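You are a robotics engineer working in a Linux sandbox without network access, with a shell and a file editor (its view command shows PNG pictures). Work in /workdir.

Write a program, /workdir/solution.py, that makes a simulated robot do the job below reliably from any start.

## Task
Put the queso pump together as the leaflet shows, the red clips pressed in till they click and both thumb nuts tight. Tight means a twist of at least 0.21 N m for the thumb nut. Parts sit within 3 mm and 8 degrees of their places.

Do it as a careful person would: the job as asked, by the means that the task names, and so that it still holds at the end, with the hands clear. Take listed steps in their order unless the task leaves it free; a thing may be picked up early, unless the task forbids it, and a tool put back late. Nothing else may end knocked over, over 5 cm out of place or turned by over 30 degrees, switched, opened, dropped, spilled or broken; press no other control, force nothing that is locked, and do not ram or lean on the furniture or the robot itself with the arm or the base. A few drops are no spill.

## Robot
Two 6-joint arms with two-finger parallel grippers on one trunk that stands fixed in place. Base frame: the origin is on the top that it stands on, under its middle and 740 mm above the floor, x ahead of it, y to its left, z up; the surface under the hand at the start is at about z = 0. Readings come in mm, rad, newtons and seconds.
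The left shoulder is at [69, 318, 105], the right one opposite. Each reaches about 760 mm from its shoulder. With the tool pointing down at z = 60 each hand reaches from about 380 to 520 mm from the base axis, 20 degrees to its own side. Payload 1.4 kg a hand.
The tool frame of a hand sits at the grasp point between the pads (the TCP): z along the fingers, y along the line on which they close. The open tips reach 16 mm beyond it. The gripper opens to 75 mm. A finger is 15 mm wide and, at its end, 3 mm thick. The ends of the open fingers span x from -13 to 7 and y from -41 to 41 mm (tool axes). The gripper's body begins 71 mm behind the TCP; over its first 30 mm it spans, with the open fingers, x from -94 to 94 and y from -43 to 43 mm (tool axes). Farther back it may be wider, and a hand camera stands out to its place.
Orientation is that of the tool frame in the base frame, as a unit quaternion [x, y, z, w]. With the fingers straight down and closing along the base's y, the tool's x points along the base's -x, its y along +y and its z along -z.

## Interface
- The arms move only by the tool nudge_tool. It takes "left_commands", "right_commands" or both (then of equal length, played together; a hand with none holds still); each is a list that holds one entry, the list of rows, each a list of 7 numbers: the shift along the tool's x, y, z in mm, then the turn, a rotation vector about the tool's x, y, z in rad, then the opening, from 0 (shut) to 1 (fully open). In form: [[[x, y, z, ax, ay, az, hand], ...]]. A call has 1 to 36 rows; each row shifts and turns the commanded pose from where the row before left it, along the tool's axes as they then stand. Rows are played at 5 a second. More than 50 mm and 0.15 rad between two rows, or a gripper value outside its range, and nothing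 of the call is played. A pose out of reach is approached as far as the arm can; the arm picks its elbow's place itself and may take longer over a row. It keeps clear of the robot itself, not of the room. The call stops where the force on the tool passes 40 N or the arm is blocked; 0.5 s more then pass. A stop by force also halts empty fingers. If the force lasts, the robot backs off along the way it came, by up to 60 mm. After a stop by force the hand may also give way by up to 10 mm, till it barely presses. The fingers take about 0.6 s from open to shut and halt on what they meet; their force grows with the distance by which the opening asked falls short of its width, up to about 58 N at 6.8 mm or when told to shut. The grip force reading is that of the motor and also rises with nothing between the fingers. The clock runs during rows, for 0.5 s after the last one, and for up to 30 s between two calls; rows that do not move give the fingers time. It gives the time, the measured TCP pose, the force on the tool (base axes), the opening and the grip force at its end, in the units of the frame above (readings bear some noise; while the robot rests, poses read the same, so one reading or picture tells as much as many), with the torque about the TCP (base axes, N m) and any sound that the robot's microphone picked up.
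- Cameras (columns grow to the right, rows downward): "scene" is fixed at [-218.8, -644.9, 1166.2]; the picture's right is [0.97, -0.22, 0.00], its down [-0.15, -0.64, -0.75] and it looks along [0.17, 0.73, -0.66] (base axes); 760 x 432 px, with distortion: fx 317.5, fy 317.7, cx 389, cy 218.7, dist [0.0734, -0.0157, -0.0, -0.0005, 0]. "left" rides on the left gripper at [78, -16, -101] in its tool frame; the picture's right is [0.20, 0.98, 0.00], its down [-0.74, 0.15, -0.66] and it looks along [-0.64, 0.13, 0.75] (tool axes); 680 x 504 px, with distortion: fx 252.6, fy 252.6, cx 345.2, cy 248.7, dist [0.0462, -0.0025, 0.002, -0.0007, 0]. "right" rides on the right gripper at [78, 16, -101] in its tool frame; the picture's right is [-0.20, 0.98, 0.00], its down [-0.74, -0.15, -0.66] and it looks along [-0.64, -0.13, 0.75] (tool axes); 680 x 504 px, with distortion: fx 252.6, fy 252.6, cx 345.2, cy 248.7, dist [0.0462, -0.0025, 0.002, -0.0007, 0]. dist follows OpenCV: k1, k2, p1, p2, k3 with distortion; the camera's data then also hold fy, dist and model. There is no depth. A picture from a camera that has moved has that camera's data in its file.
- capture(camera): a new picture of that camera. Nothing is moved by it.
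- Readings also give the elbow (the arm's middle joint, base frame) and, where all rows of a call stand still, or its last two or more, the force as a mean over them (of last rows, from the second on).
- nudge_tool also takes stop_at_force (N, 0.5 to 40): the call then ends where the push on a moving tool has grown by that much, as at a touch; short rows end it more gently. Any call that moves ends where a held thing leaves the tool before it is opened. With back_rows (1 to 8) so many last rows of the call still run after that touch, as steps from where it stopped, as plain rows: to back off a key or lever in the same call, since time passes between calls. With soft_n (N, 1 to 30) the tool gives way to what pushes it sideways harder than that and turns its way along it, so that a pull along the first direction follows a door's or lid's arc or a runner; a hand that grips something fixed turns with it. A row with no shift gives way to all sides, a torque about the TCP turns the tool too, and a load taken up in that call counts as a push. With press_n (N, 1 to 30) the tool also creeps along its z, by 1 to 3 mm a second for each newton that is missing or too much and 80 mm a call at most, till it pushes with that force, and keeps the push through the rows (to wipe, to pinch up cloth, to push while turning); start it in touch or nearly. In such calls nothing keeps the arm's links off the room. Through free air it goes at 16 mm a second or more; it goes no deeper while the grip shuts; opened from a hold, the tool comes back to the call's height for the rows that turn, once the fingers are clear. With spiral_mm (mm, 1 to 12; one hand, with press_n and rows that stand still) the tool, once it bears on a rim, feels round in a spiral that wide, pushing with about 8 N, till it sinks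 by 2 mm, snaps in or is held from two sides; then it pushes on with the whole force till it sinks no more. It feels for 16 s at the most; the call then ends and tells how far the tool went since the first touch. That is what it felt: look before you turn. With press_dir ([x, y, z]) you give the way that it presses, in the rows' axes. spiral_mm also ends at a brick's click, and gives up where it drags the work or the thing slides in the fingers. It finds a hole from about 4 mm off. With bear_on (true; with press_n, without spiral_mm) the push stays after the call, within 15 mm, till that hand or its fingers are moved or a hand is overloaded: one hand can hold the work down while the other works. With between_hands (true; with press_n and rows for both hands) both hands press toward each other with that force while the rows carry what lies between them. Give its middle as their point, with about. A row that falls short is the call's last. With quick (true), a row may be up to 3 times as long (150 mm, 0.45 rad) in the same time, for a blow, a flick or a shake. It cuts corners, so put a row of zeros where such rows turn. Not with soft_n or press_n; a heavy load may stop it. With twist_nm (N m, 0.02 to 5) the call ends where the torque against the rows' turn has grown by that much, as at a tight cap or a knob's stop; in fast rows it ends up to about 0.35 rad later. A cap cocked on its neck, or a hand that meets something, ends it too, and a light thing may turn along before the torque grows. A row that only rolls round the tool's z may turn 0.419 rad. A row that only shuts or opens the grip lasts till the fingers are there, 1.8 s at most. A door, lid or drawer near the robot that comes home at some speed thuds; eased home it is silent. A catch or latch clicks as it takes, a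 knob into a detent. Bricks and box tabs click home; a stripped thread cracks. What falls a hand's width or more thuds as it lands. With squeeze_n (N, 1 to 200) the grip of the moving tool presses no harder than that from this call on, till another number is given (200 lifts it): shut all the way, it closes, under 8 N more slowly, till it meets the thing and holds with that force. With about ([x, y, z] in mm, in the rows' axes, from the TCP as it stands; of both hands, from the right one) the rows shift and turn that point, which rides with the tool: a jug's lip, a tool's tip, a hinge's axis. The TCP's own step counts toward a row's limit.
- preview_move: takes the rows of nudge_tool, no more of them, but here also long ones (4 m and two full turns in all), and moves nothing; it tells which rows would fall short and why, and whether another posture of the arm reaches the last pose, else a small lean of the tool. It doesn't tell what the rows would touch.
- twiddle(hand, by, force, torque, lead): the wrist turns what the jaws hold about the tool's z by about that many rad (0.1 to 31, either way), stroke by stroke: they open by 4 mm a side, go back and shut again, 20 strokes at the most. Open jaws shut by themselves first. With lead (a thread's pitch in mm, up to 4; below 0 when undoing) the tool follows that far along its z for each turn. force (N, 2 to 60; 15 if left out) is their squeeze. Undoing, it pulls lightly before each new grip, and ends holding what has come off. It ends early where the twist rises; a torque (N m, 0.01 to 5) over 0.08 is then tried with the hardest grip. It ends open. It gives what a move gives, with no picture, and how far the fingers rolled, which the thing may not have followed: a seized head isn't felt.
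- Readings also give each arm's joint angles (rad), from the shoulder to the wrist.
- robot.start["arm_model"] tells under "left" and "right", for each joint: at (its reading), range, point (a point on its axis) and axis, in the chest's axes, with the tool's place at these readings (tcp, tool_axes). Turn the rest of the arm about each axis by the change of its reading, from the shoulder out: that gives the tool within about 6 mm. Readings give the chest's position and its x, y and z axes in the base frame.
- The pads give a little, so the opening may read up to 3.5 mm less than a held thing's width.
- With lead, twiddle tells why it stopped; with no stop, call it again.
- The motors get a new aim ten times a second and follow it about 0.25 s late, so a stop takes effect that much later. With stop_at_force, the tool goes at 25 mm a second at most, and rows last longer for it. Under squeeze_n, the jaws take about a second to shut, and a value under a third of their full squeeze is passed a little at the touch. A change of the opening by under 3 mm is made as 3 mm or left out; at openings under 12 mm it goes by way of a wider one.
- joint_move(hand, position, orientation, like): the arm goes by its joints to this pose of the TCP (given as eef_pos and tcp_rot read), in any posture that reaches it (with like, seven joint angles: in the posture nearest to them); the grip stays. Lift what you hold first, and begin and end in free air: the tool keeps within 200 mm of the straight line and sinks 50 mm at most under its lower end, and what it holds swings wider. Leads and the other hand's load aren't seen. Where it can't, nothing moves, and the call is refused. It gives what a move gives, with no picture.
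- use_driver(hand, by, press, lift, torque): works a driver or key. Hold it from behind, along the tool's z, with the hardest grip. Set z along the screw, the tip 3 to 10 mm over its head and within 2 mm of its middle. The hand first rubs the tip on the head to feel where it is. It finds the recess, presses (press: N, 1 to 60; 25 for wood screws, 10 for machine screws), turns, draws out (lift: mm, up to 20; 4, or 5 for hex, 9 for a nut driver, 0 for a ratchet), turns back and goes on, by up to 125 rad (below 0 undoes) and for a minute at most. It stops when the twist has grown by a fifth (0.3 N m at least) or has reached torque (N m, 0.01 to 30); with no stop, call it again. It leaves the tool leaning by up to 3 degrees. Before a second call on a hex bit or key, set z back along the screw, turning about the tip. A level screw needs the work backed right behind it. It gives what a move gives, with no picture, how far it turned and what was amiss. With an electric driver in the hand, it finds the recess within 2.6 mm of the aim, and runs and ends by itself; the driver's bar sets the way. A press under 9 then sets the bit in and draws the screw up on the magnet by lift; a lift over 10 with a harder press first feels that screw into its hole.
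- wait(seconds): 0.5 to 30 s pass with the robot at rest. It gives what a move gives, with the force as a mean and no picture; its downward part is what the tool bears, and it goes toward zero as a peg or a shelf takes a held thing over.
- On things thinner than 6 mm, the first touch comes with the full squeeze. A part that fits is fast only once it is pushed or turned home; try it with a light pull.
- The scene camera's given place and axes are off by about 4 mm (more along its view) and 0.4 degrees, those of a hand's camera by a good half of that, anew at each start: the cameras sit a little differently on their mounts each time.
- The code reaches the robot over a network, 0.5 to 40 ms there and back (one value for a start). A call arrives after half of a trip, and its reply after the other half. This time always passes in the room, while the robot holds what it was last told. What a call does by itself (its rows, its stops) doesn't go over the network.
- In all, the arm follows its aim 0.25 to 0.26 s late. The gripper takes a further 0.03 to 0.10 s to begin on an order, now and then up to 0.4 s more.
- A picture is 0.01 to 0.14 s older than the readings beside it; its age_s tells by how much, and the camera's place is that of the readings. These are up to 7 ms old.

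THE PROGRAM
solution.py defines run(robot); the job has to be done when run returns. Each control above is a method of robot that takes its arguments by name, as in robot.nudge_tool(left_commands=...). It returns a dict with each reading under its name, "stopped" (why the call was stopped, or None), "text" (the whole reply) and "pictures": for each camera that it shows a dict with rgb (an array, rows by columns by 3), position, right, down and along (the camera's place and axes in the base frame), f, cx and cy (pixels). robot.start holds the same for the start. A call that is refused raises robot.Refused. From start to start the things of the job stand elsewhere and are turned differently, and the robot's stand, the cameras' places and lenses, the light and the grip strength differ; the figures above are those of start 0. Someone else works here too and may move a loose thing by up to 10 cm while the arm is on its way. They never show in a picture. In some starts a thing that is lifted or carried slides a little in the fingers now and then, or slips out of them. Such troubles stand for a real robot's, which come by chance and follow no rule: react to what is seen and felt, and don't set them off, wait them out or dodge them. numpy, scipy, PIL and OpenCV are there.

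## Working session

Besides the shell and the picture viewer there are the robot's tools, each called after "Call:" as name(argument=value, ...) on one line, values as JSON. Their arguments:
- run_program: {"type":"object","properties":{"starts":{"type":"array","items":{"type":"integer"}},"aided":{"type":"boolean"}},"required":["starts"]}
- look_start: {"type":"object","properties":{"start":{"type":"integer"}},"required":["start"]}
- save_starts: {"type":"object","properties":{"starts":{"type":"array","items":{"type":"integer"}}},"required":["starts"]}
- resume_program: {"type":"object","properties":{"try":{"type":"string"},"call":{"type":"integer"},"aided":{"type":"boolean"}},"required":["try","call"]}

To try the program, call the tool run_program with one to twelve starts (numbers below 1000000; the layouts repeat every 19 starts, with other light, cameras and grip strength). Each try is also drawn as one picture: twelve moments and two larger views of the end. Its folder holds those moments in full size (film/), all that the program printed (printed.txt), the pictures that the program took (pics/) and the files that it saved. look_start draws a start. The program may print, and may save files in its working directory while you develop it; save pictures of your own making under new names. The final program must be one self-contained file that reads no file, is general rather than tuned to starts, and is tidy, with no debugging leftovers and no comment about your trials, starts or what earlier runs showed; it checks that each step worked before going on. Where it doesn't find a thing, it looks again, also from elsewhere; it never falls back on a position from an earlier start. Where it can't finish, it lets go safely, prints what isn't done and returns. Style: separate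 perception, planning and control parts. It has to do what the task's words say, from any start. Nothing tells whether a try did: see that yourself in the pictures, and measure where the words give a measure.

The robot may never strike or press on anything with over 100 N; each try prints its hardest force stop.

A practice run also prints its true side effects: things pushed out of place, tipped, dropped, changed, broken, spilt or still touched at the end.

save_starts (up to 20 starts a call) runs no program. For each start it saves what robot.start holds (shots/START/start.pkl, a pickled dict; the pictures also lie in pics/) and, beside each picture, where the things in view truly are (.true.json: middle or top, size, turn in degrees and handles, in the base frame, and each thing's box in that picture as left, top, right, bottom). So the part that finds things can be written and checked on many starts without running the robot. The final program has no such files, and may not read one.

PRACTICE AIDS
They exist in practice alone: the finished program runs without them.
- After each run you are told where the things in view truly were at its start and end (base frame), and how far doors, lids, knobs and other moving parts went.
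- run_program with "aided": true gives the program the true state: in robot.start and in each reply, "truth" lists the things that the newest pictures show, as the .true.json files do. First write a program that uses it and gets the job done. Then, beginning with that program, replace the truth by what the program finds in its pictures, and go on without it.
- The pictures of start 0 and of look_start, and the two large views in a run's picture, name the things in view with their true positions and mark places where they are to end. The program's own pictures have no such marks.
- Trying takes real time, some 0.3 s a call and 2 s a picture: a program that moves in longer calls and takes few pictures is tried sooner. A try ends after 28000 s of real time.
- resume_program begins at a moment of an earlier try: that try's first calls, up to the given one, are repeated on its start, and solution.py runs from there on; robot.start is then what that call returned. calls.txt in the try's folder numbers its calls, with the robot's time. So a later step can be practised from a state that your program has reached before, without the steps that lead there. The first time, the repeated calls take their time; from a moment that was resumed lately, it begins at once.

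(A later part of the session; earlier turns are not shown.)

Call:
run_program(starts=[262,263,264,265,266,267,268,238,239,240,241,242])

```text
start 262: the program ran to its end; ended at 1125 s after 554 calls; force stops 0; side effects: none; picture: runs/034_start262/film.png
truly, at the start (base frame, mm): pump housing middle [319.0, 348.0, 70.0], turned -91.0 degrees; bronze bush middle [290.0, 673.0, 17.0], turned 69.0 degrees; black rotor middle [307.0, 498.0, 29.0], turned -91.0 degrees; white roller middle [137.0, 505.0, 9.0], turned -95.0 degrees; white roller middle [350.0, 640.0, 22.0], turned -175.0 degrees; white roller middle [180.0, 145.0, 22.0], turned -86.0 degrees; blue retainer middle [155.0, 641.0, 19.0], turned 99.0 degrees; pump tube middle [431.0, 529.0, 19.0], turned 177.0 degrees; clear cover middle [401.0, 132.0, 35.0], turned -91.0 degrees; red tube clip middle [183.0, 250.0, 18.0], turned -125.0 degrees; red tube clip middle [241.0, 134.0, 18.0], turned 113.0 degrees; thumb nut middle [164.0, 441.0, 21.0], turned 9.0 degrees; thumb nut middle [458.0, 296.0, 21.0], turned -107.0 degrees; loose red shirt middle [272.0, -147.0, 44.0], its own corners (two of the hem, then the upper outer ends) [[177.0, -157.0, 5.0], [282.0, -128.0, 2.0], [192.0, -277.0, 12.0], [202.0, -88.0, 1.0]], the middle of its top edge [383.0, -180.0, 5.0], 12% lying open
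truly, at the end (base frame, mm): pump housing middle [319.0, 348.0, 70.0], turned -91.0 degrees; black rotor middle [330.0, 348.0, 78.0], turned -87.0 degrees; white roller middle [346.0, 321.0, 80.0], turned -168.0 degrees; white roller middle [314.0, 361.0, 77.0], turned -148.0 degrees; white roller middle [315.0, 332.0, 77.0], turned 14.0 degrees; blue retainer middle [154.0, 641.0, 18.0], turned 98.0 degrees; pump tube middle [431.0, 529.0, 19.0], turned 177.0 degrees; clear cover middle [401.0, 132.0, 35.0], turned -91.0 degrees; red tube clip middle [183.0, 250.0, 18.0], turned -125.0 degrees; red tube clip middle [241.0, 134.0, 18.0], turned 113.0 degrees; thumb nut middle [164.0, 441.0, 21.0], turned 9.0 degrees; thumb nut middle [458.0, 296.0, 21.0], turned -107.0 degrees; loose red shirt middle [272.0, -147.0, 44.0], its own corners (two of the hem, then the upper outer ends) [[177.0, -157.0, 5.0], [282.0, -128.0, 2.0], [192.0, -277.0, 12.0], [202.0, -88.0, 1.0]], the middle of its top edge [383.0, -180.0, 5.0], 12% lying open
sim 1125s real 1578s cpu 192s calls 554; [241] roller: it does not show in its seat | [258] roller: it is not where it was | [291] roller: it is not where it was | [301] roller: it is not where it was | [333] roller: it is not where it was | [357] roller: it is not where it was | [368] roller: it is not where it was | [398] roller: it is not where it was | [421] no free path for the left arm | [421] roller: it is not where it was | [432] roller: the left arm was stopped: fell short | [437] roller: it is not where it was | [448] roller: it is not where it was | [462] roller: it is not where it was | [491] roller: it is not where it was | [526] roller: it is not where it was | [537] roller: it is not where it was | [553] roller: it i

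start 263: the program ran to its end; ended at 1798 s after 865 calls; force stops 0; side effects: none; picture: runs/034_start263/film.png
truly, at the start (base frame, mm): pump housing middle [212.0, 69.0, 68.0], turned 2.0 degrees; bronze bush middle [407.0, 67.0, 17.0], turned -102.0 degrees; black rotor middle [186.0, 359.0, 29.0], turned 86.0 degrees; white roller middle [276.0, 277.0, 22.0], turned -46.0 degrees; white roller middle [444.0, 190.0, 22.0], turned -24.0 degrees; white roller middle [327.0, -163.0, 22.0], turned 111.0 degrees; blue retainer middle [283.0, 360.0, 22.0], turned 44.0 degrees; pump tube middle [415.0, 339.0, 19.0], turned -7.0 degrees; clear cover middle [411.0, -165.0, 35.0], turned -90.0 degrees; red tube clip middle [263.0, -103.0, 18.0], turned -92.0 degrees; red tube clip middle [357.0, 54.0, 18.0], turned -81.0 degrees; thumb nut middle [149.0, -63.0, 15.0], turned 112.0 degrees; thumb nut middle [344.0, -291.0, 14.0], turned 50.0 degrees; loose red shirt middle [272.0, -447.0, 44.0], its own corners (two of the hem, then the upper outer ends) [[177.0, -457.0, 5.0], [282.0, -428.0, 2.0], [192.0, -577.0, 12.0], [202.0, -388.0, 1.0]], the middle of its top edge [383.0, -480.0, 5.0], 12% lying open; brown prep board middle [436.0, 50.0, 6.0], turned -90.0 degrees; queso pump leaflet middle [603.0, 50.0, 145.0], turned -90.0 degrees
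truly, at the end (base frame, mm): pump housing middle [210.0, 70.0, 68.0], turned 0.0 degrees; black rotor middle [209.0, 81.0, 76.0], turned 90.0 degrees; white roller middle [195.0, 96.0, 75.0], turned -104.0 degrees; white roller middle [194.0, 67.0, 75.0], turned 120.0 degrees; white roller middle [224.0, 96.0, 76.0], turned -34.0 degrees; blue retainer middle [209.0, 81.0, 95.0], turned 0.0 degrees; pump tube middle [209.0, 42.0, 75.0], turned 0.0 degrees; clear cover middle [209.0, 82.0, 108.0], turned 0.0 degrees; red tube clip middle [170.0, 3.0, 84.0], turned 179.0 degrees; red tube clip middle [249.0, 4.0, 86.0], turned 2.0 degrees; thumb nut middle [136.0, 81.0, 120.0], turned 77.0 degrees; thumb nut middle [280.0, 82.0, 124.0], turned 82.0 degrees; loose red shirt middle [272.0, -447.0, 44.0], its own corners (two of the hem, then the upper outer ends) [[177.0, -457.0, 5.0], [282.0, -428.0, 2.0], [192.0, -577.0, 12.0], [202.0, -388.0, 1.0]], the middle of its top edge [383.0, -480.0, 5.0], 12% lying open
sim 1798s real 3403s cpu 210s calls 865; [229] roller: the right arm was stopped: fell short | push roller [ 167. -280.    9.] by [-35. 135.   0.] c3.2 lean 40 z[18. 18. 18.] | [493] cover: it has slipped in the fingers | [529] cover: it sticks 19 mm above its seat | [865] done: the pump is together and both nuts are tight

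start 264: the program ran to its end; ended at 2560 s after 1338 calls; force stops 1, the hardest at 60 N; side effects: chip bag was pushed out of place; picture: runs/034_start264/film.png
truly, at the start (base frame, mm): pump housing middle [223.0, 336.0, 68.0], turned -2.0 degrees; bronze bush middle [404.0, 388.0, 17.0], turned -48.0 degrees; black rotor middle [400.0, 523.0, 29.0], turned 147.0 degrees; white roller middle [429.0, 330.0, 22.0], turned -129.0 degrees; white roller middle [231.0, 25.0, 22.0], turned 140.0 degrees; white roller middle [322.0, 34.0, 22.0], turned 10.0 degrees; pump tube middle [330.0, 641.0, 19.0], turned -96.0 degrees; clear cover middle [411.0, 135.0, 35.0], turned -90.0 degrees; red tube clip middle [257.0, 148.0, 18.0], turned 96.0 degrees; thumb nut middle [258.0, 204.0, 21.0], turned 125.0 degrees; thumb nut middle [277.0, 79.0, 21.0], turned 118.0 degrees; brown prep board middle [436.0, 350.0, 6.0], turned -90.0 degrees; queso pump leaflet middle [603.0, 350.0, 145.0], turned -90.0 degrees; loose red shirt middle [272.0, -147.0, 44.0], its own corners (two of the hem, then the upper outer ends) [[177.0, -157.0, 5.0], [282.0, -128.0, 2.0], [192.0, -277.0, 12.0], [202.0, -88.0, 1.0]], the middle of its top edge [383.0, -180.0, 5.0], 12% lying open
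truly, at the end (base frame, mm): pump housing middle [226.0, 338.0, 68.0], turned -1.0 degrees; blue retainer middle [226.0, 349.0, 95.0], turned -91.0 degrees; pump tube middle [225.0, 311.0, 75.0], turned -1.0 degrees; clear cover middle [226.0, 348.0, 108.0], turned -1.0 degrees; red tube clip middle [264.0, 270.0, 86.0], turned -2.0 degrees; red tube clip middle [185.0, 271.0, 84.0], turned -1.0 degrees; thumb nut middle [297.0, 348.0, 124.0], turned 150.0 degrees
sim 2560s real 5962s cpu 331s calls 1338; [458] nut: it lies 3.0 mm and 0 degrees from its seat | [489] nut: it sticks 11 mm above its seat | [511] nut: it sticks 11 mm above its seat | [553] nut: it sticks 11 mm above its seat | [575] nut: it sticks 12 mm above its seat | [597] nut: it sticks 13 mm above its seat | [635] nut: it sticks 11 mm above its seat | [657] nut: it sticks 13 mm above its seat | [665] nut: the housing is not where it was | [718] nut: it sticks 9 mm above its seat | [740] nut: it sticks 13 mm above its seat | [762] nut: it sticks 16 mm above its seat | [800] nut: it sticks 11 mm above its seat | [822] nut: it sticks 12 mm above its seat | [844] nut: it sticks 12 mm above its seat | [883] nut: it sticks 9 mm ab

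start 265: the program ran to its end; ended at 1395 s after 702 calls; force stops 0; side effects: none; picture: runs/034_start265/film.png
truly, at the start (base frame, mm): pump housing middle [325.0, 350.0, 70.0], turned -90.0 degrees; bronze bush middle [203.0, 477.0, 17.0], turned -128.0 degrees; black rotor middle [447.0, 566.0, 29.0], turned 107.0 degrees; white roller middle [453.0, 466.0, 22.0], turned 126.0 degrees; white roller middle [173.0, 10.0, 10.0], turned -139.0 degrees; white roller middle [397.0, 27.0, 22.0], turned -174.0 degrees; blue retainer middle [295.0, 619.0, 22.0], turned -178.0 degrees; pump tube middle [156.0, 662.0, 15.0], turned -74.0 degrees; clear cover middle [411.0, 135.0, 35.0], turned -90.0 degrees; red tube clip middle [337.0, 11.0, 15.0], turned 137.0 degrees; thumb nut middle [171.0, 219.0, 21.0], turned -88.0 degrees; thumb nut middle [296.0, 130.0, 21.0], turned -90.0 degrees; loose red shirt middle [272.0, -147.0, 44.0], its own corners (two of the hem, then the upper outer ends) [[177.0, -157.0, 5.0], [282.0, -128.0, 2.0], [192.0, -277.0, 12.0], [202.0, -88.0, 1.0]], the middle of its top edge [383.0, -180.0, 5.0], 12% lying open; brown prep board middle [436.0, 350.0, 6.0], turned -90.0 degrees; shirt board middle [352.0, -280.0, -324.0], turned -90.0 degrees
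truly, at the end (base frame, mm): pump housing middle [325.0, 350.0, 70.0], turned -90.0 degrees; black rotor middle [336.0, 350.0, 78.0], turned 90.0 degrees; white roller middle [321.0, 365.0, 77.0], turned 74.0 degrees; blue retainer middle [336.0, 350.0, 97.0], turned 180.0 degrees; pump tube middle [299.0, 350.0, 77.0], turned -90.0 degrees; clear cover middle [336.0, 350.0, 110.0], turned -90.0 degrees; red tube clip middle [258.0, 390.0, 87.0], turned 88.0 degrees; red tube clip middle [258.0, 311.0, 87.0], turned -91.0 degrees; thumb nut middle [336.0, 422.0, 124.0], turned -74.0 degrees; thumb nut middle [335.0, 278.0, 124.0], turned -47.0 degrees; loose red shirt middle [272.0, -147.0, 43.0], its own corners (two of the hem, then the upper outer ends) [[177.0, -157.0, 5.0], [282.0, -128.0, 2.0], [192.0, -277.0, 12.0], [202.0, -88.0, 1.0]], the middle of its top edge [383.0, -180.0, 5.0], 12% lying open; shirt board middle [352.0, -280.0, -324.0], turned -90.0 degrees
sim 1395s real 2883s cpu 142s calls 702; [258] clip: the left arm was stopped: fell short | push clip [175. 359.  17.] by [-70. 121.   0.] c1.2 lean 10 z[16. 16.  4.] | [702] done: the pump is together and both nuts are tight

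start 266: the program ran to its end; ended at 1669 s after 849 calls; force stops 0; side effects: none; picture: runs/034_start266/film.png
truly, at the start (base frame, mm): pump housing middle [325.0, 350.0, 70.0], turned -90.0 degrees; bronze bush middle [160.0, 583.0, 13.0], turned 63.0 degrees; black rotor middle [311.0, 500.0, 29.0], turned -90.0 degrees; white roller middle [249.0, 519.0, 22.0], turned -78.0 degrees; white roller middle [147.0, 673.0, 9.0], turned 85.0 degrees; white roller middle [388.0, 24.0, 22.0], turned 173.0 degrees; blue retainer middle [256.0, 679.0, 22.0], turned -156.0 degrees; pump tube middle [421.0, 572.0, 19.0], turned 0.0 degrees; clear cover middle [411.0, 135.0, 35.0], turned -90.0 degrees; red tube clip middle [157.0, 248.0, 14.0], turned -166.0 degrees; red tube clip middle [252.0, 111.0, 18.0], turned 140.0 degrees; thumb nut middle [180.0, 432.0, 21.0], turned 88.0 degrees; thumb nut middle [280.0, -23.0, 9.0], turned -56.0 degrees; loose red shirt middle [272.0, -147.0, 44.0], its own corners (two of the hem, then the upper outer ends) [[177.0, -157.0, 5.0], [282.0, -128.0, 2.0], [192.0, -277.0, 12.0], [202.0, -88.0, 1.0]], the middle of its top edge [383.0, -180.0, 5.0], 12% lying open; brown prep board middle [436.0, 350.0, 6.0], turned -90.0 degrees
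truly, at the end (base frame, mm): pump housing middle [325.0, 350.0, 70.0], turned -90.0 degrees; black rotor middle [336.0, 350.0, 78.0], turned -88.0 degrees; white roller middle [320.0, 365.0, 77.0], turned -117.0 degrees; white roller middle [350.0, 366.0, 77.0], turned 178.0 degrees; blue retainer middle [336.0, 350.0, 97.0], turned -177.0 degrees; pump tube middle [301.0, 351.0, 77.0], turned -90.0 degrees; clear cover middle [337.0, 351.0, 110.0], turned -90.0 degrees; red tube clip middle [258.0, 390.0, 87.0], turned -91.0 degrees; red tube clip middle [258.0, 311.0, 87.0], turned -91.0 degrees; thumb nut middle [336.0, 422.0, 124.0], turned 32.0 degrees; loose red shirt middle [272.0, -147.0, 44.0], its own corners (two of the hem, then the upper outer ends) [[177.0, -157.0, 5.0], [282.0, -128.0, 2.0], [192.0, -277.0, 12.0], [202.0, -88.0, 1.0]], the middle of its top edge [383.0, -180.0, 5.0], 12% lying open
sim 1669s real 3009s cpu 160s calls 849; [191] roller: the fingers stop 5 mm from their place | push clip [165. 250.  13.] by [ -36. -135.    0.] c1.3 lean 10 z[16. 16.  4.] | [382] clip: it sticks 15 mm above its seat | [477] clip: it sticks 14 mm above its seat | [849] done: the pump is together and both nuts are tight

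start 267: the program ran to its end; ended at 1734 s after 828 calls; force stops 0; side effects: none; picture: runs/034_start267/film.png
truly, at the start (base frame, mm): pump housing middle [325.0, -50.0, 70.0], turned -90.0 degrees; black rotor middle [250.0, 118.0, 29.0], turned 101.0 degrees; white roller middle [478.0, 61.0, 22.0], turned 59.0 degrees; white roller middle [191.0, 164.0, 22.0], turned -148.0 degrees; white roller middle [180.0, -360.0, 22.0], turned -95.0 degrees; white roller middle [315.0, -313.0, 22.0], turned -172.0 degrees; blue retainer middle [314.0, 244.0, 22.0], turned -55.0 degrees; pump tube middle [421.0, 172.0, 19.0], turned 0.0 degrees; clear cover middle [411.0, -265.0, 35.0], turned -90.0 degrees; red tube clip middle [79.0, -53.0, 6.0], turned 41.0 degrees; red tube clip middle [285.0, -387.0, 15.0], turned 44.0 degrees; thumb nut middle [183.0, -19.0, 21.0], turned -69.0 degrees; thumb nut middle [463.0, -90.0, 21.0], turned 62.0 degrees; brown prep board middle [436.0, -50.0, 6.0], turned -90.0 degrees; loose red shirt middle [272.0, -547.0, 44.0], its own corners (two of the hem, then the upper outer ends) [[177.0, -557.0, 5.0], [282.0, -528.0, 2.0], [192.0, -677.0, 12.0], [202.0, -488.0, 1.0]], the middle of its top edge [383.0, -580.0, 5.0], 12% lying open; queso pump leaflet middle [603.0, -50.0, 145.0], turned -90.0 degrees
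truly, at the end (base frame, mm): pump housing middle [325.0, -50.0, 70.0], turned -90.0 degrees; black rotor middle [336.0, -50.0, 78.0], turned 89.0 degrees; white roller middle [351.0, -36.0, 77.0], turned 178.0 degrees; white roller middle [322.0, -35.0, 77.0], turned 177.0 degrees; white roller middle [321.0, -64.0, 77.0], turned 2.0 degrees; white roller middle [351.0, -65.0, 77.0], turned 139.0 degrees; blue retainer middle [336.0, -50.0, 97.0], turned -91.0 degrees; pump tube middle [298.0, -51.0, 77.0], turned -90.0 degrees; clear cover middle [335.0, -49.0, 110.0], turned -90.0 degrees; red tube clip middle [258.0, -11.0, 87.0], turned -90.0 degrees; red tube clip middle [258.0, -90.0, 87.0], turned 90.0 degrees; thumb nut middle [336.0, -122.0, 124.0], turned -105.0 degrees; thumb nut middle [336.0, 22.0, 124.0], turned 2.0 degrees; loose red shirt middle [272.0, -547.0, 44.0], its own corners (two of the hem, then the upper outer ends) [[177.0, -557.0, 5.0], [282.0, -528.0, 2.0], [192.0, -677.0, 12.0], [202.0, -488.0, 1.0]], the middle of its top edge [383.0, -580.0, 5.0], 12% lying open
sim 1734s real 3199s cpu 246s calls 828; [359] clip: it is not where it was | [373] clip: it is not where it was | [828] done: the pump is together and both nuts are tight

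start 268: the program ran to its end; ended at 1702 s after 850 calls; force stops 0; side effects: none; picture: runs/034_start268/film.png
truly, at the start (base frame, mm): pump housing middle [300.0, 279.0, 70.0], turned 79.0 degrees; bronze bush middle [195.0, 684.0, 14.0], turned -166.0 degrees; black rotor middle [295.0, 534.0, 29.0], turned -91.0 degrees; white roller middle [281.0, 617.0, 22.0], turned 34.0 degrees; white roller middle [184.0, 582.0, 22.0], turned -72.0 degrees; white roller middle [214.0, 44.0, 22.0], turned 2.0 degrees; white roller middle [307.0, 133.0, 22.0], turned -94.0 degrees; blue retainer middle [398.0, 687.0, 20.0], turned 52.0 degrees; pump tube middle [421.0, 552.0, 19.0], turned -6.0 degrees; clear cover middle [398.0, 69.0, 35.0], turned -95.0 degrees; red tube clip middle [174.0, 180.0, 18.0], turned -137.0 degrees; red tube clip middle [428.0, 298.0, 18.0], turned -89.0 degrees; thumb nut middle [140.0, 228.0, 9.0], turned -102.0 degrees; thumb nut middle [272.0, -17.0, 9.0], turned -45.0 degrees; brown prep board middle [436.0, 350.0, 6.0], turned -90.0 degrees; queso pump leaflet middle [603.0, 350.0, 145.0], turned -90.0 degrees
truly, at the end (base frame, mm): pump housing middle [299.0, 279.0, 70.0], turned 79.0 degrees; black rotor middle [289.0, 281.0, 78.0], turned -101.0 degrees; white roller middle [277.0, 298.0, 77.0], turned -165.0 degrees; white roller middle [300.0, 264.0, 77.0], turned 69.0 degrees; white roller middle [272.0, 269.0, 77.0], turned 82.0 degrees; white roller middle [306.0, 293.0, 77.0], turned -33.0 degrees; blue retainer middle [289.0, 281.0, 97.0], turned -11.0 degrees; pump tube middle [327.0, 274.0, 77.0], turned 79.0 degrees; clear cover middle [289.0, 280.0, 110.0], turned 79.0 degrees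; red tube clip middle [358.0, 228.0, 87.0], turned 79.0 degrees; red tube clip middle [373.0, 305.0, 87.0], turned -101.0 degrees; thumb nut middle [302.0, 352.0, 124.0], turned 12.0 degrees; thumb nut middle [275.0, 211.0, 124.0], turned -121.0 degrees; loose red shirt middle [272.0, -147.0, 43.0], its own corners (two of the hem, then the upper outer ends) [[177.0, -157.0, 5.0], [282.0, -128.0, 2.0], [192.0, -277.0, 12.0], [202.0, -88.0, 1.0]], the middle of its top edge [383.0, -180.0, 5.0], 12% lying open
sim 1702s real 3165s cpu 159s calls 850; push nut [132. 228.   9.] by [-21. -77.   0.] c2.1 lean 20 z[5. 5. 5.] | [487] clip: it sticks 12 mm above its seat | push nut [264. -17.   9.] by [22. 12.  0.] c0.8 lean 10 z[4. 4. 4.] | [707] nut: it is not where it was | [850] done: the pump is together and both nuts are tight

start 238: the program ran to its end; ended at 1654 s after 813 calls; force stops 0; side effects: none; picture: runs/034_start238/film.png
truly, at the start (base frame, mm): pump housing middle [316.0, 356.0, 70.0], turned -87.0 degrees; black rotor middle [183.0, 670.0, 29.0], turned -173.0 degrees; white roller middle [160.0, 51.0, 10.0], turned -147.0 degrees; white roller middle [271.0, 36.0, 22.0], turned -69.0 degrees; blue retainer middle [304.0, 570.0, 22.0], turned -87.0 degrees; pump tube middle [402.0, 582.0, 19.0], turned 3.0 degrees; clear cover middle [411.0, 145.0, 35.0], turned -87.0 degrees; thumb nut middle [240.0, 227.0, 21.0], turned 163.0 degrees; thumb nut middle [257.0, 98.0, 21.0], turned 126.0 degrees; brown prep board middle [427.0, 361.0, 6.0], turned -87.0 degrees; queso pump leaflet middle [594.0, 368.0, 145.0], turned -87.0 degrees; loose red shirt middle [272.0, -147.0, 44.0], its own corners (two of the hem, then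 the upper outer ends) [[177.0, -157.0, 5.0], [282.0, -128.0, 2.0], [192.0, -277.0, 12.0], [202.0, -88.0, 1.0]], the middle of its top edge [383.0, -180.0, 5.0], 12% lying open; folded crew shirt middle [346.0, -278.0, -289.0], turned -89.0 degrees; shirt board middle [352.0, -280.0, -324.0], turned -90.0 degrees
truly, at the end (base frame, mm): pump housing middle [316.0, 356.0, 70.0], turned -88.0 degrees; black rotor middle [327.0, 357.0, 78.0], turned -175.0 degrees; white roller middle [311.0, 370.0, 77.0], turned -64.0 degrees; white roller middle [313.0, 341.0, 77.0], turned 121.0 degrees; white roller middle [343.0, 343.0, 77.0], turned -18.0 degrees; white roller middle [340.0, 373.0, 77.0], turned 37.0 degrees; blue retainer middle [327.0, 357.0, 97.0], turned -86.0 degrees; pump tube middle [292.0, 356.0, 77.0], turned -88.0 degrees; clear cover middle [328.0, 356.0, 110.0], turned -88.0 degrees; red tube clip middle [250.0, 314.0, 87.0], turned -88.0 degrees; red tube clip middle [247.0, 393.0, 87.0], turned 91.0 degrees; thumb nut middle [324.0, 428.0, 124.0], turned -170.0 degrees; thumb nut middle [330.0, 285.0, 124.0], turned 147.0 degrees; loose red shirt middle [272.0, -147.0, 44.0], its own corners (two of the hem, then the upper outer ends) [[177.0, -157.0, 5.0], [282.0, -128.0, 2.0], [192.0, -277.0, 12.0], [202.0, -88.0, 1.0]], the middle of its top edge [383.0, -180.0, 5.0], 12% lying open; folded crew shirt middle [346.0, -278.0, -289.0], turned -89.0 degrees; shirt board middle [352.0, -280.0, -324.0], turned -90.0 degrees
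sim 1654s real 3164s cpu 155s calls 813; [64] bush: it sticks 13 mm above its seat | [289] clip: the left arm was stopped: fell short | push clip [141. 292.  11.] by [ -30. -137.    0.] c2.6 lean 20 z[17. 17.  5.] | [342] tube: it lies 2.1 mm and 0 degrees from its seat | [400] clip: the fingers stop 8 mm from their place | [533] clip: it sticks 13 mm above its seat | [813] done: the pump is together and both nuts are tight

start 239: the program ran to its end; ended at 1294 s after 627 calls; force stops 0; side effects: none; picture: runs/034_start239/film.png
truly, at the start (base frame, mm): pump housing middle [325.0, 350.0, 70.0], turned -90.0 degrees; bronze bush middle [233.0, 473.0, 17.0], turned 44.0 degrees; black rotor middle [311.0, 500.0, 29.0], turned -90.0 degrees; white roller middle [260.0, 673.0, 22.0], turned -122.0 degrees; white roller middle [217.0, 678.0, 22.0], turned -35.0 degrees; white roller middle [148.0, 60.0, 10.0], turned -7.0 degrees; white roller middle [319.0, 35.0, 22.0], turned -98.0 degrees; blue retainer middle [161.0, 570.0, 21.0], turned -165.0 degrees; pump tube middle [421.0, 572.0, 19.0], turned 0.0 degrees; clear cover middle [411.0, 135.0, 35.0], turned -90.0 degrees; red tube clip middle [237.0, 235.0, 18.0], turned 38.0 degrees; red tube clip middle [226.0, 135.0, 29.0], turned -90.0 degrees; thumb nut middle [128.0, 239.0, 9.0], turned 131.0 degrees; thumb nut middle [304.0, 107.0, 21.0], turned -117.0 degrees; brown prep board middle [436.0, 350.0, 6.0], turned -90.0 degrees; queso pump leaflet middle [603.0, 350.0, 145.0], turned -90.0 degrees
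truly, at the end (base frame, mm): pump housing middle [325.0, 350.0, 70.0], turned -90.0 degrees; black rotor middle [336.0, 350.0, 78.0], turned -85.0 degrees; white roller middle [322.0, 334.0, 77.0], turned -65.0 degrees; white roller middle [323.0, 377.0, 79.0], turned 96.0 degrees; blue retainer middle [161.0, 570.0, 21.0], turned -166.0 degrees; pump tube middle [421.0, 572.0, 19.0], turned 0.0 degrees; clear cover middle [411.0, 135.0, 35.0], turned -90.0 degrees; red tube clip middle [237.0, 235.0, 18.0], turned 38.0 degrees; red tube clip middle [226.0, 135.0, 29.0], turned -90.0 degrees; thumb nut middle [128.0, 239.0, 9.0], turned 131.0 degrees; thumb nut middle [304.0, 107.0, 21.0], turned -117.0 degrees; loose red shirt middle [272.0, -147.0, 44.0], its own corners (two of the hem, then the upper outer ends) [[177.0, -157.0, 5.0], [282.0, -128.0, 2.0], [192.0, -277.0, 12.0], [202.0, -88.0, 1.0]], the middle of its top edge [383.0, -180.0, 5.0], 12% lying open; folded crew shirt middle [361.0, -281.0, -309.0], turned -91.0 degrees; shirt board middle [352.0, -280.0, -324.0], turned -90.0 degrees
sim 1294s real 1871s cpu 249s calls 627; [197] roller: it is not where it was | [241] roller: it lies 3.2 mm and 0 degrees from its seat | [263] roller: it sticks 20 mm above its seat | [288] roller: it does not show in its seat | [338] roller: it is not where it was | [371] roller: it is not where it was | [383] roller: it is not where it was | [394] roller: it is not where it was | [422] roller: it is not where it was | [439] roller: it is not where it was | [507] roller: it is not where it was | [519] roller: it is not where it was | [542] roller: it is not where it was | [562] roller: it is not where it was | [575] roller: it is not where it was | [601] roller: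 it is not where it was | [626] roller: it is not where it was | [62

start 240: the program ran to its end; ended at 1735 s after 857 calls; force stops 0; side effects: none; picture: runs/034_start240/film.png
truly, at the start (base frame, mm): pump housing middle [325.0, -50.0, 70.0], turned -90.0 degrees; bronze bush middle [158.0, 155.0, 13.0], turned -87.0 degrees; black rotor middle [453.0, 31.0, 29.0], turned 87.0 degrees; white roller middle [280.0, 210.0, 22.0], turned -2.0 degrees; white roller middle [393.0, 69.0, 22.0], turned -126.0 degrees; white roller middle [223.0, -421.0, 10.0], turned 96.0 degrees; white roller middle [235.0, -403.0, 9.0], turned -6.0 degrees; pump tube middle [428.0, 194.0, 19.0], turned 12.0 degrees; clear cover middle [411.0, -265.0, 35.0], turned -90.0 degrees; red tube clip middle [120.0, -58.0, 6.0], turned -82.0 degrees; red tube clip middle [464.0, -71.0, 18.0], turned 79.0 degrees; thumb nut middle [314.0, -316.0, 21.0], turned 39.0 degrees; brown prep board middle [436.0, -50.0, 6.0], turned -90.0 degrees; loose red shirt middle [272.0, -547.0, 44.0], its own corners (two of the hem, then the upper outer ends) [[177.0, -557.0, 5.0], [282.0, -528.0, 2.0], [192.0, -677.0, 12.0], [202.0, -488.0, 1.0]], the middle of its top edge [383.0, -580.0, 5.0], 12% lying open; queso pump leaflet middle [603.0, -50.0, 145.0], turned -90.0 degrees
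truly, at the end (base frame, mm): pump housing middle [325.0, -50.0, 70.0], turned -90.0 degrees; black rotor middle [336.0, -50.0, 78.0], turned 89.0 degrees; white roller middle [321.0, -35.0, 77.0], turned -26.0 degrees; white roller middle [321.0, -64.0, 77.0], turned -85.0 degrees; white roller middle [350.0, -65.0, 77.0], turned 3.0 degrees; white roller middle [351.0, -36.0, 77.0], turned 88.0 degrees; blue retainer middle [336.0, -50.0, 97.0], turned -90.0 degrees; pump tube middle [298.0, -50.0, 77.0], turned -90.0 degrees; clear cover middle [336.0, -50.0, 110.0], turned -90.0 degrees; red tube clip middle [258.0, -10.0, 87.0], turned -90.0 degrees; red tube clip middle [258.0, -89.0, 87.0], turned -88.0 degrees; thumb nut middle [336.0, 22.0, 124.0], turned 160.0 degrees; thumb nut middle [336.0, -122.0, 124.0], turned 60.0 degrees; loose red shirt middle [272.0, -547.0, 44.0], its own corners (two of the hem, then the upper outer ends) [[177.0, -557.0, 5.0], [282.0, -528.0, 2.0], [192.0, -677.0, 12.0], [202.0, -488.0, 1.0]], the middle of its top edge [383.0, -580.0, 5.0], 12% lying open
sim 1735s real 3273s cpu 209s calls 857; [248] roller: it sticks 31 mm above its seat | [267] roller: it sticks 26 mm above its seat | [857] done: the pump is together and both nuts are tight

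start 241: the program ran to its end; ended at 1796 s after 908 calls; force stops 0; side effects: none; picture: runs/034_start241/film.png
truly, at the start (base frame, mm): pump housing middle [325.0, 350.0, 70.0], turned -90.0 degrees; bronze bush middle [279.0, 666.0, 17.0], turned -89.0 degrees; black rotor middle [311.0, 500.0, 29.0], turned -90.0 degrees; white roller middle [183.0, 539.0, 22.0], turned -100.0 degrees; white roller middle [129.0, 101.0, 10.0], turned -11.0 degrees; blue retainer middle [181.0, 486.0, 22.0], turned -162.0 degrees; pump tube middle [423.0, 603.0, 19.0], turned -3.0 degrees; clear cover middle [411.0, 135.0, 35.0], turned -90.0 degrees; red tube clip middle [156.0, 346.0, 14.0], turned 131.0 degrees; red tube clip middle [467.0, 271.0, 18.0], turned -2.0 degrees; thumb nut middle [223.0, 184.0, 21.0], turned 3.0 degrees; thumb nut middle [446.0, 344.0, 21.0], turned 89.0 degrees; loose red shirt middle [272.0, -147.0, 44.0], its own corners (two of the hem, then the upper outer ends) [[177.0, -157.0, 5.0], [282.0, -128.0, 2.0], [192.0, -277.0, 12.0], [202.0, -88.0, 1.0]], the middle of its top edge [383.0, -180.0, 5.0], 12% lying open; brown prep board middle [436.0, 350.0, 6.0], turned -90.0 degrees
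truly, at the end (base frame, mm): pump housing middle [325.0, 350.0, 70.0], turned -90.0 degrees; black rotor middle [336.0, 350.0, 78.0], turned -178.0 degrees; white roller middle [321.0, 364.0, 77.0], turned -12.0 degrees; blue retainer middle [336.0, 350.0, 97.0], turned -179.0 degrees; pump tube middle [299.0, 350.0, 77.0], turned -90.0 degrees; clear cover middle [335.0, 350.0, 110.0], turned -90.0 degrees; red tube clip middle [258.0, 311.0, 87.0], turned 91.0 degrees; red tube clip middle [258.0, 390.0, 87.0], turned -90.0 degrees; thumb nut middle [336.0, 278.0, 124.0], turned -12.0 degrees; thumb nut middle [336.0, 422.0, 124.0], turned 61.0 degrees; loose red shirt middle [272.0, -147.0, 43.0], its own corners (two of the hem, then the upper outer ends) [[177.0, -157.0, 5.0], [282.0, -128.0, 2.0], [192.0, -277.0, 12.0], [202.0, -88.0, 1.0]], the middle of its top edge [383.0, -180.0, 5.0], 12% lying open
sim 1796s real 3291s cpu 206s calls 908; [112] roller: it is not where it was | [259] roller: the fingers stop 14 mm from their place | [375] clip: the left arm was stopped: fell short | push clip [146. 350.  13.] by [-71. 121.   0.] c3.2 lean 20 z[17. 17.  5.] | [428] tube: it lies 3.3 mm and 0 degrees from its seat | [500] clip: it is not where it was | push nut [436. 350.  20.] by [  0. -80.   0.] c0.8 lean 10 z[16. 16. 16.] | [908] done: the pump is together and both nuts are tight

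start 242: the program ran to its end; ended at 1395 s after 721 calls; force stops 0; side effects: none; picture: runs/034_start242/film.png
truly, at the start (base frame, mm): pump housing middle [325.0, 350.0, 70.0], turned -90.0 degrees; bronze bush middle [287.0, 520.0, 17.0], turned 130.0 degrees; black rotor middle [410.0, 496.0, 29.0], turned 92.0 degrees; white roller middle [201.0, 700.0, 9.0], turned 3.0 degrees; white roller middle [250.0, 650.0, 22.0], turned -157.0 degrees; white roller middle [152.0, 119.0, 10.0], turned 111.0 degrees; white roller middle [392.0, 21.0, 22.0], turned -130.0 degrees; blue retainer middle [306.0, 638.0, 22.0], turned 2.0 degrees; pump tube middle [467.0, 623.0, 19.0], turned -88.0 degrees; clear cover middle [411.0, 135.0, 35.0], turned -90.0 degrees; red tube clip middle [226.0, 135.0, 29.0], turned -90.0 degrees; thumb nut middle [179.0, 424.0, 21.0], turned 157.0 degrees; thumb nut middle [315.0, 71.0, 21.0], turned -34.0 degrees; loose red shirt middle [272.0, -147.0, 44.0], its own corners (two of the hem, then the upper outer ends) [[177.0, -157.0, 5.0], [282.0, -128.0, 2.0], [192.0, -277.0, 12.0], [202.0, -88.0, 1.0]], the middle of its top edge [383.0, -180.0, 5.0], 12% lying open; brown prep board middle [436.0, 350.0, 6.0], turned -90.0 degrees
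truly, at the end (base frame, mm): pump housing middle [325.0, 350.0, 70.0], turned -90.0 degrees; black rotor middle [336.0, 350.0, 78.0], turned -178.0 degrees; white roller middle [350.0, 365.0, 77.0], turned 102.0 degrees; white roller middle [351.0, 336.0, 77.0], turned 99.0 degrees; white roller middle [320.0, 364.0, 77.0], turned 77.0 degrees; white roller middle [321.0, 335.0, 77.0], turned -40.0 degrees; blue retainer middle [336.0, 350.0, 97.0], turned 2.0 degrees; pump tube middle [297.0, 350.0, 77.0], turned -90.0 degrees; clear cover middle [336.0, 350.0, 110.0], turned -90.0 degrees; red tube clip middle [258.0, 311.0, 87.0], turned 90.0 degrees; red tube clip middle [258.0, 390.0, 87.0], turned 89.0 degrees; thumb nut middle [336.0, 422.0, 124.0], turned 59.0 degrees; thumb nut middle [336.0, 278.0, 124.0], turned -22.0 degrees; loose red shirt middle [272.0, -147.0, 44.0], its own corners (two of the hem, then the upper outer ends) [[177.0, -157.0, 5.0], [282.0, -128.0, 2.0], [192.0, -277.0, 12.0], [202.0, -88.0, 1.0]], the middle of its top edge [383.0, -180.0, 5.0], 12% lying open
sim 1395s real 2638s cpu 120s calls 721; push clip [192. 350.  17.] by [   2. -140.    0.] c1.2 lean 0 z[15. 15. 15.] | [285] tube: it is not where it was | [395] clip: the fingers stop 8 mm from their place | [721] done: the pump is together and both nuts are tight
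```

```bash
cd /workdir; cat dev/watch.py; echo; awk -F'[][ ]' '$2>=205 && $2<=262' runs/034_start262/log.txt | cut -c1-210
```

```text
# what the development hook logs
def on_follow_part(r,part,pictures,site,twins=False): s.say(' follow_part',part.kind.name,r,sup(2),part.middle.round(1),f'tilt {tilt_of(part.pose)/DEG:.0f}',s.overlay('part',pictures[-1],[(part.kind.body,part.pose)]))
s.wrap('follow_part',on_follow_part)
def on_first(r,reach,kind,pic): s.say(' first_held',sup(),st(inverse(reach.grasp.pose),inverse(r.pose),kind.body.middle),f'w {pic.opening:.1f}',s.overlay('first',pic,[(kind.body,pic.tool@inverse(r.pose))]))
s.wrap('first_held',on_first)
def on_held(r,kind,grasp,pic): s.say(' follow_held',sup(2),r and st(inverse(grasp.pose),inverse(r.pose),kind.body.middle),f'w {pic.opening:.1f}',s.overlay('held',pic,[(kind.body,pic.tool@inverse((r or grasp).pose)),(HOUSING,s.job.site.housing)],45))
s.wrap('follow_held',on_held)
s.wrap('follow_housing',lambda r,pic,site,held=(): s.say('  housing',sup(),st(site.housing,r,70*Z)))
s.wrap('land',lambda r,*a: s.say(' land miss',r.round(1)))
def on_seat(r,part,seat,pictures,site):
    kind=part.kind
    s.say(' at seat',kind.name,f'{r.support:.2f}',st(part.pose,r.pose,kind.body.middle),[s.overlay('seat',p,[(kind.body,r.pose)]) for p in pictures])
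    s.save((part,seat,pictures,site),'seat_'+kind.name)
s.wrap('fit_at_seat',on_seat)
def reach_text(r): return r and f'{r.side} cost {r.cost:.1f} seat {r.seat} w {r.grasp.width:.0f}/{r.opening:.0f} at {place_of(r.tool).round()} lean {180-tilt_of(r.tool)/DEG:.0f}'
s.wrap('choose',lambda r,*a: s.say('choose',r[0].kind.name,reach_text(r[1])),'Handling')
s.wrap('places',lambda r,*a: s.say('places',len(r),r and reach_text(r[0])),'Planner')
def on_run(r,self,tool,*a,**k): s.say('  run',a,'tip miss',st(tool,self.arm.tool,FINGERTIP),'F',self.arm.force)
for n in ('to','down'): s.wrap(n,on_run,'RunUp')
s.wrap('wiggle',lambda r,self,*a: s.say('  wiggle',a,place_of(self.arm.tool).round(1),'F',self.arm.force),'RunUp')
def on_send(r,self,rows,**k):
    extra={a:b for a,b in self.reply.items() if 'sound' in a or 'hear' in a}
    if r or extra: s.say('  reply',r,extra)
    if r=='fell short': s.say('   TEXT',self.reply['text'].split('out of reach')[1].split('\n')[0][:200],'rows',len(rows),'motors',self.motors); s.save((s.job,rows,getattr(s,'trail',None)),'short')
s.wrap('send',on_send,'Arm')
s.wrap('advance',lambda r,self,kind: (s.say('DONE',kind.name),s.save(self,kind.name)),'Job')
s.wrap('pick',lambda r,self,part,reach: s.save(s.job,'picked_'+part.kind.name),'Handling')
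s.wrap('__init__',lambda r,self,*a: setattr(s,'job',self),'Job')
s.wrap('inspect',lambda r,self,part: (s.say('inspected',part.kind.name,[s.overlay('insp',p,[(part.kind.body,part.pose)]) for p in part.close_ups or ()]),s.save(s.job,'insp_'+part.kind.name)),'Handling')
def on_push(r,self,part,push): t=f'push {part.kind.name} {part.middle.round()} by {push.shift.round()} c{push.cost:.1f} lean {180-tilt_of(push.tools[0])/DEG:.0f} z{apply(push.tools,FINGERTIP)[[0,1,-1],2].round()}'; s.say('PUSHED',t); s.notes.append(t)
s.wrap('push',on_push,'Handling')
s.wrap('hunt',lambda r,crew,kind,*a: s.say('hunt',kind.name,r,r and crew.site.parts[-1].middle.round()))
s.wrap('cornered',lambda r,self,kind: r and s.say('cornered',kind.name,[p.middle.round() for p in r]),'Handling')
s.wrap('find_housing_again',lambda r,crew: s.say('housing again',place_of(crew.site.housing).round(1),round(yaw_of(crew.site.housing)/DEG,1)))
s.wrap('choose_push',lambda r,self,part: s.say('choose_push',r and (r.side,round(r.cost,1),r.shift.round())),'Handling')
co=Arm.command_outright
def outright(self,command):
    before=place_of(self.tool); n=self.calls; co(self,command); s.say('  outright after',n,'moved',(place_of(self.tool)-before).round(1),'heading',self.heading.round(1))
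Arm.command_outright=outright
s.pictures=[]
s.wrap('calibrate',lambda r,*a: s.pictures.extend(r))
def on_survey(r,crew,*a):
    s.job.pictures=s.pictures; s.save(s.job,'survey'); site=crew.site; s.job.pictures=[]
    s.say('housing',place_of(site.housing).round(1),f'{yaw_of(site.housing)/DEG:.1f}','parts',[(p.kind.name,p.middle.round().tolist()) for p in site.parts])
s.wrap('survey',on_survey)
gb=Screwing.go_back
def go_back(self): s.say(f'  twist {self.twist:.2f} span {self.span/DEG:.0f}'); gb(self)
Screwing.go_back=go_back
s.wrap('tighten',lambda r,self: s.say('  tighten',r),'Screwing')
s.wrap('press',lambda r,arm,*a: s.say('  press',r))

pl=Arm.play
def play(self,postures,rest=0): s.trail=(self.aim,self.command,np.array(postures),self.opening,self.width); return pl(self,postures,rest)
Arm.play=play
s.wrap('calibrate_far',lambda r,crew,arm,place: s.say('far arm',(arm.model.errors[:9]/DEG).round(1),arm.model.errors[9:12].round(1)))
def on_use_board(r,self,*a): s.say('  calib',[sum(b is k for b,*_ in self.sightings) for k in (HOUSING,BOARD)])
s.wrap('use_board',on_use_board,'Calibration')
sp=search_parts
def search(kind,count,mosaic,site):
    if count==1 and site.surveyed and s.job and not s.pictures or count==1 and s.robot.n>130: s.hunted=(kind,[p for p,_ in mosaic.views],copy(site),list(site.parts))
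    n=len(site.parts); sp(kind,count,mosaic,site)
    if len(site.parts)==n and getattr(s,'hunted',None) and 3<len(s.hunted[1])<10: s.save(s.hunted,'miss_'+kind.name)
G['search_parts']=search

[205 368s]   outright after 16 moved [-0.1  0.1  0. ] heading [-0.7 -1.  -1.   0.5 -0.2 -0.1]
[207 372s]  follow_part roller True 0.87/199 0.92/197 [247.7 542.9  21.7] tilt 0 ov39
[207 372s] choose roller left cost 0.9 seat 0 w 19/33 at [246. 541.  35.] lean 10
[211 378s]  land miss [-1.1  0.7 -0.6]
[213 380s]  first_held 0.85/131 [-2.1  0.6  0.8] [ 0.1 -1.6  0.2]deg w 17.7 ov40
[215 382s]  follow_held 0.80/131 0.80/131 [-0.   0.   0.1] [-0.1 -0.1  0. ]deg w 17.7 ov41
[215 382s] places 27 left cost 2.8 seat 1 w 19/26 at [346. 326.  90.] lean 8
[218 390s]   run () tip miss [1.4 0.2 0.4] [ 0.1 -0.1  0.2]deg F [0.8 0.2 0.4]
[219 390s]  follow_held 0.74/138 0.72/138 [0.5 0.1 0.3] [-0.   0.1  0. ]deg w 17.5 ov42
[219 390s]   housing 0.90/1555 [-0.  0. -0.] [-0.  0. -0.]deg
[221 395s]   run () tip miss [-0.3  0.2 -0. ] [-0.1 -0.1  0.2]deg F [0.7 0.5 0.4]
[222 395s]  follow_held 0.74/138 0.74/139 [ 0.  0. -0.] [ 0.   0.1 -0. ]deg w 17.5 ov43
[222 395s]   housing 0.91/1569 [ 0.  -0.2  0.1] [-0.1 -0.1 -0. ]deg
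[224 400s]   run (11.5,) tip miss [ 0.7  0.  -7.1] [ 0.  -0.2 -0.3]deg F [2.1 0.5 7. ]
[225 404s]   wiggle (3,) [348.1 322.6 116.2] F [0.1 0.5 3.2]
[226 409s]   wiggle (5,) [349.2 324.5 116.3] F [-1.   0.9  2.7]
[227 413s]   wiggle (7,) [348.9 318.6 110.9] F [-2.  -0.4 -0.6]
[228 414s]   run (18.5,) tip miss [  1.8  -5.7 -18.9] [-1.6 -0.4  0. ]deg F [-0.4 -1.   0.6]
[229 416s]   run (28.5,) tip miss [  2.   -5.7 -27.4] [-1.5 -0.6 -0. ]deg F [ 0.7 -0.5  1.1]
[230 417s]   run (32.5,) tip miss [  1.5  -6.  -30.5] [-1.5 -0.4 -0.1]deg F [ 0.7 -0.1  1. ]
[233 421s]   outright after 22 moved [ 0.3 -0.6  0.1] heading [-0.3 -0.7 -0.6  0.4  1.  -0.2]
[237 426s]   housing 0.84/2554 [0.  0.9 0.5] [ 0.1 -0.   0.1]deg
[237 426s]   housing 0.83/2328 [-0.2  0.8  0. ] [ 0.1 -0.1 -0. ]deg
[237 426s]  at seat roller 0.25 [ 1.3 -0.8 14.2] [ 1.4  0.6 -0.1]deg ['ov44', 'ov45']
[241 435s]   housing 0.85/2397 [-0.2 -0.1  0. ] [0.  0.2 0. ]deg
[241 435s]   housing 0.90/2379 [0.7 0.6 0.1] [-0.1 -0.1  0. ]deg
[241 435s]  at seat roller 0.14 [-0.   0.  -1.4] [0.6 1.5 0.4]deg ['ov46', 'ov47', 'ov48', 'ov49']
[241 435s] !! roller: it does not show in its seat
[254 464s] hunt roller True [205. 314.  24.]
[254 464s] choose roller left cost 10.8 seat 0 w 19/31 at [201. 309.  35.] lean 23
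[254 464s] choose roller left cost 11.4 seat 0 w 19/31 at [201. 309.  35.] lean 23
[258 475s]  follow_part roller False 0.02/338 0.05/167 [205.  313.5  24. ] tilt 82 ov50
[258 475s] !! roller: it is not where it was
[259 476s]   outright after 13 moved [ 0.1 -0.   0. ] heading [-0.9  1.  -1.   0.7  0.7  0.7]
```

```bash
cd /workdir && awk -F'[][ ]' '$2>=208 && $2<=300' runs/034_start239/log.txt | grep -v "outright\|  run " | cut -c1-210; grep -H "at seat tube" runs/034_*/log.txt | sed 's/runs\///;s/\/log.txt//'
```

```text
[208 360s]  land miss [ 0.4  1.2 -0.4]
[210 362s]  first_held 0.69/144 [-0.1  0.6 -0.2] [-0.7 -1.4  0. ]deg w 18.0 ov41
[212 364s]  follow_held 0.71/144 0.70/140 [-0.2 -0.1  0.2] [-0.3 -0.4  0. ]deg w 18.0 ov42
[212 364s] places 32 left cost 3.4 seat 3 w 19/24 at [309. 363.  89.] lean 8
[218 381s]  follow_held 0.77/144 0.76/145 [ 0.2 -0.  -0.1] [ 0.  0. -0.]deg w 18.0 ov43
[218 381s]   housing 0.78/2846 [-0.  -0.   0.3] [-0.1 -0.1 -0. ]deg
[221 386s]  follow_held 0.74/145 0.74/145 [ 0.1 -0.  -0.1] [ 0.1 -0.  -0. ]deg w 18.0 ov44
[221 386s]   housing 0.78/2709 [0.  0.3 0.3] [-0.1 -0.1  0.1]deg
[224 390s]  follow_held 0.77/145 0.77/145 [ 0.   0.  -0.1] [-0.  0.  0.]deg w 18.0 ov45
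[224 390s]   housing 0.78/2793 [-0.2  0.6  0.2] [ 0.  -0.   0.1]deg
[237 410s]   housing 0.87/2176 [0.3 0.4 0.2] [-0.1  0.1  0.1]deg
[237 410s]   housing 0.85/2451 [ 0.3 -0.3  0. ] [-0.1 -0.1 -0.2]deg
[237 410s]  at seat roller 0.85 [-1.8 -2.3  2. ] [ 0.5 -1.1 -0.3]deg ['ov46', 'ov47']
[241 420s]   housing 0.84/1867 [0.2 0.4 0.1] [ 0.1 -0.1 -0. ]deg
[241 420s]   housing 0.83/2439 [-0.1 -0.   0.2] [-0.2  0.   0. ]deg
[241 420s]  at seat roller 0.80 [-1.9 -2.3  1.1] [-0.  -0.5  0.7]deg ['ov48', 'ov49', 'ov50', 'ov51']
[241 420s] !! roller: it lies 3.2 mm and 0 degrees from its seat
[241 420s] choose roller left cost 3.1 seat 0 w 19/26 at [305. 363.  93.] lean 11
[243 427s]  follow_part roller True 0.88/154 0.88/154 [306.9 361.2  79. ] tilt 0 ov52
[243 427s] choose roller left cost 3.7 seat 0 w 19/26 at [307. 360.  94.] lean 0
[245 430s]  follow_part roller True 0.85/309 0.83/155 [306.9 360.9  79. ] tilt 0 ov53
[245 430s] choose roller left cost 3.5 seat 0 w 19/26 at [307. 360.  95.] lean 0
[247 434s]  land miss [-0.1  0.4 -0.1]
[249 435s]  first_held 0.43/154 [-0.5  0.  -0.6] [-0.  -0.1  0. ]deg w 17.5 ov54
[251 437s]  follow_held 0.51/174 0.51/144 [ 0.1 -0.2 -0.1] [-0.   0.7  0. ]deg w 17.5 ov55
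[251 437s] places 34 left cost 1.4 seat 3 w 19/26 at [309. 363.  91.] lean 0
[255 448s]  follow_held 0.73/151 0.84/152 [-0.7  0.2  2.1] [-0.5 -1.3 -0. ]deg w 17.5 ov56
[255 448s]   housing 0.87/2178 [0.2 0.6 0.2] [-0.1 -0.1 -0. ]deg
[258 452s]  follow_held 0.81/152 0.82/145 [-0.  0.  0.] [-0. -0. -0.]deg w 17.5 ov57
[258 452s]   housing 0.88/2144 [-0.   0.4  0.2] [-0.1  0.  -0. ]deg
[261 462s]   wiggle (3,) [308.9 368.2 121.8] F [0.1 1.5 4.3]
[262 466s]   wiggle (5,) [308.7 370.3 121.6] F [-1.5  1.2  3.2]
[263 470s]   wiggle (7,) [308.5 370.2 121.7] F [-2.2  0.8  3.4]
[263 470s] !! roller: it sticks 20 mm above its seat
[266 473s]  follow_held 0.83/149 0.82/147 [-0.1 -0.1  0.1] [ 0.2 -0.1  0. ]deg w 17.5 ov58
[266 473s] places 37 left cost 3.2 seat 3 w 19/24 at [310. 362.  93.] lean 1
[271 480s]  follow_held 0.85/146 0.88/147 [0.  0.3 0.1] [-0.2 -0.  -0. ]deg w 17.5 ov59
[271 480s]   housing 0.88/2039 [-0.   0.5  0.1] [-0.2 -0.   0. ]deg
[274 489s]   wiggle (3,) [310.8 368.2 121.6] F [-0.1  1.5  4.1]
[275 493s]   wiggle (5,) [311.  371.2 121.6] F [-1.3  0.7  2.2]
[276 498s]   wiggle (7,) [304.2 373.8 114. ] F [-2.9  3.8 -1.6]
[283 506s]   housing 0.88/2372 [0.2 0.1 0.3] [-0.1 -0.1 -0. ]deg
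[283 506s]   housing 0.85/2392 [0.3 0.4 0.4] [ 0. -0.  0.]deg
[283 506s]  at seat roller 0.23 [1.5 2.3 1.7] [ 2.3 -0.3  0. ]deg ['ov60', 'ov61']
[288 518s]   housing 0.83/1982 [0.2 0.5 0.3] [ 0.  -0.1 -0.1]deg
[288 518s]   housing 0.82/2451 [ 0.4 -0.   0.2] [-0.1 -0.1 -0.1]deg
[288 518s]  at seat roller 0.22 [1.7 2.  7. ] [4.  1.5 0. ]deg ['ov62', 'ov63', 'ov64', 'ov65']
[288 518s] !! roller: it does not show in its seat
034_start238:[338 635s]  at seat tube 0.91 [-2.6 -0.1  0.3] [ 0.1 -0.1 -0.1]deg ['ov69', 'ov70']
034_start238:[342 642s]  at seat tube 0.86 [-2.  -0.3 -0.4] [ 0.1 -0.  -0.1]deg ['ov71', 'ov72', 'ov73', 'ov74']
034_start238:[367 684s]  at seat tube 0.86 [ 0.7  1.5 -0.2] [ 0.3 -0.2  0.3]deg ['ov80', 'ov81']
034_start240:[423 765s]  at seat tube 0.85 [-1.5 -0.6 -0. ] [ 0.1 -0.   0.1]deg ['ov89', 'ov90']
034_start241:[424 796s]  at seat tube 0.71 [-2.2  0.3  0.6] [-0.2 -0.3  0.1]deg ['ov95', 'ov96']
034_start241:[428 805s]  at seat tube 0.80 [-3.2  0.3  0.3] [-0.2 -0.3  0.2]deg ['ov97', 'ov98', 'ov99', 'ov100']
034_start241:[459 853s]  at seat tube 0.73 [-1.1  0.5 -0.9] [-0.   0.   0.3]deg ['ov108', 'ov109']
034_start242:[327 569s]  at seat tube 0.70 [-1.4  0.1  0.4] [-2.   0.3 -0.3]deg ['ov71', 'ov72']
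034_start263:[336 666s]  at seat tube 0.78 [ 0.1 -0.  -0. ] [-0.  -0.3 -0.3]deg ['ov61', 'ov62']
034_start264:[258 441s]  at seat tube 0.73 [ 0.1 -0.8  0.4] [-0.2 -0.  -0.9]deg ['ov55', 'ov56']
034_start265:[309 560s]  at seat tube 0.90 [-1.  -1.  -0.2] [-0.4 -0.2 -0.1]deg ['ov65', 'ov66']
034_start266:[311 562s]  at seat tube 0.86 [-2.6 -1.1 -0.3] [-0.7 -0.3 -0.3]deg ['ov66', 'ov67']
034_start266:[315 568s]  at seat tube 0.76 [ 0.2  0.3 -1. ] [-0.1  0.3  0.4]deg ['ov68', 'ov69', 'ov70', 'ov71']
034_start267:[335 611s]  at seat tube 0.83 [-1.2 -1.3 -0.8] [-0.4  0.2 -0.2]deg ['ov67', 'ov68']
034_start268:[358 657s]  at seat tube 0.85 [ 2.6 -0.1 -0.2] [0.4 0.2 0. ]deg ['ov84', 'ov85']
034_start268:[362 664s]  at seat tube 0.61 [ 0.2 -0.5 -0.4] [-0.3  0.4  0. ]deg ['ov86', 'ov87', 'ov88', 'ov89']
```

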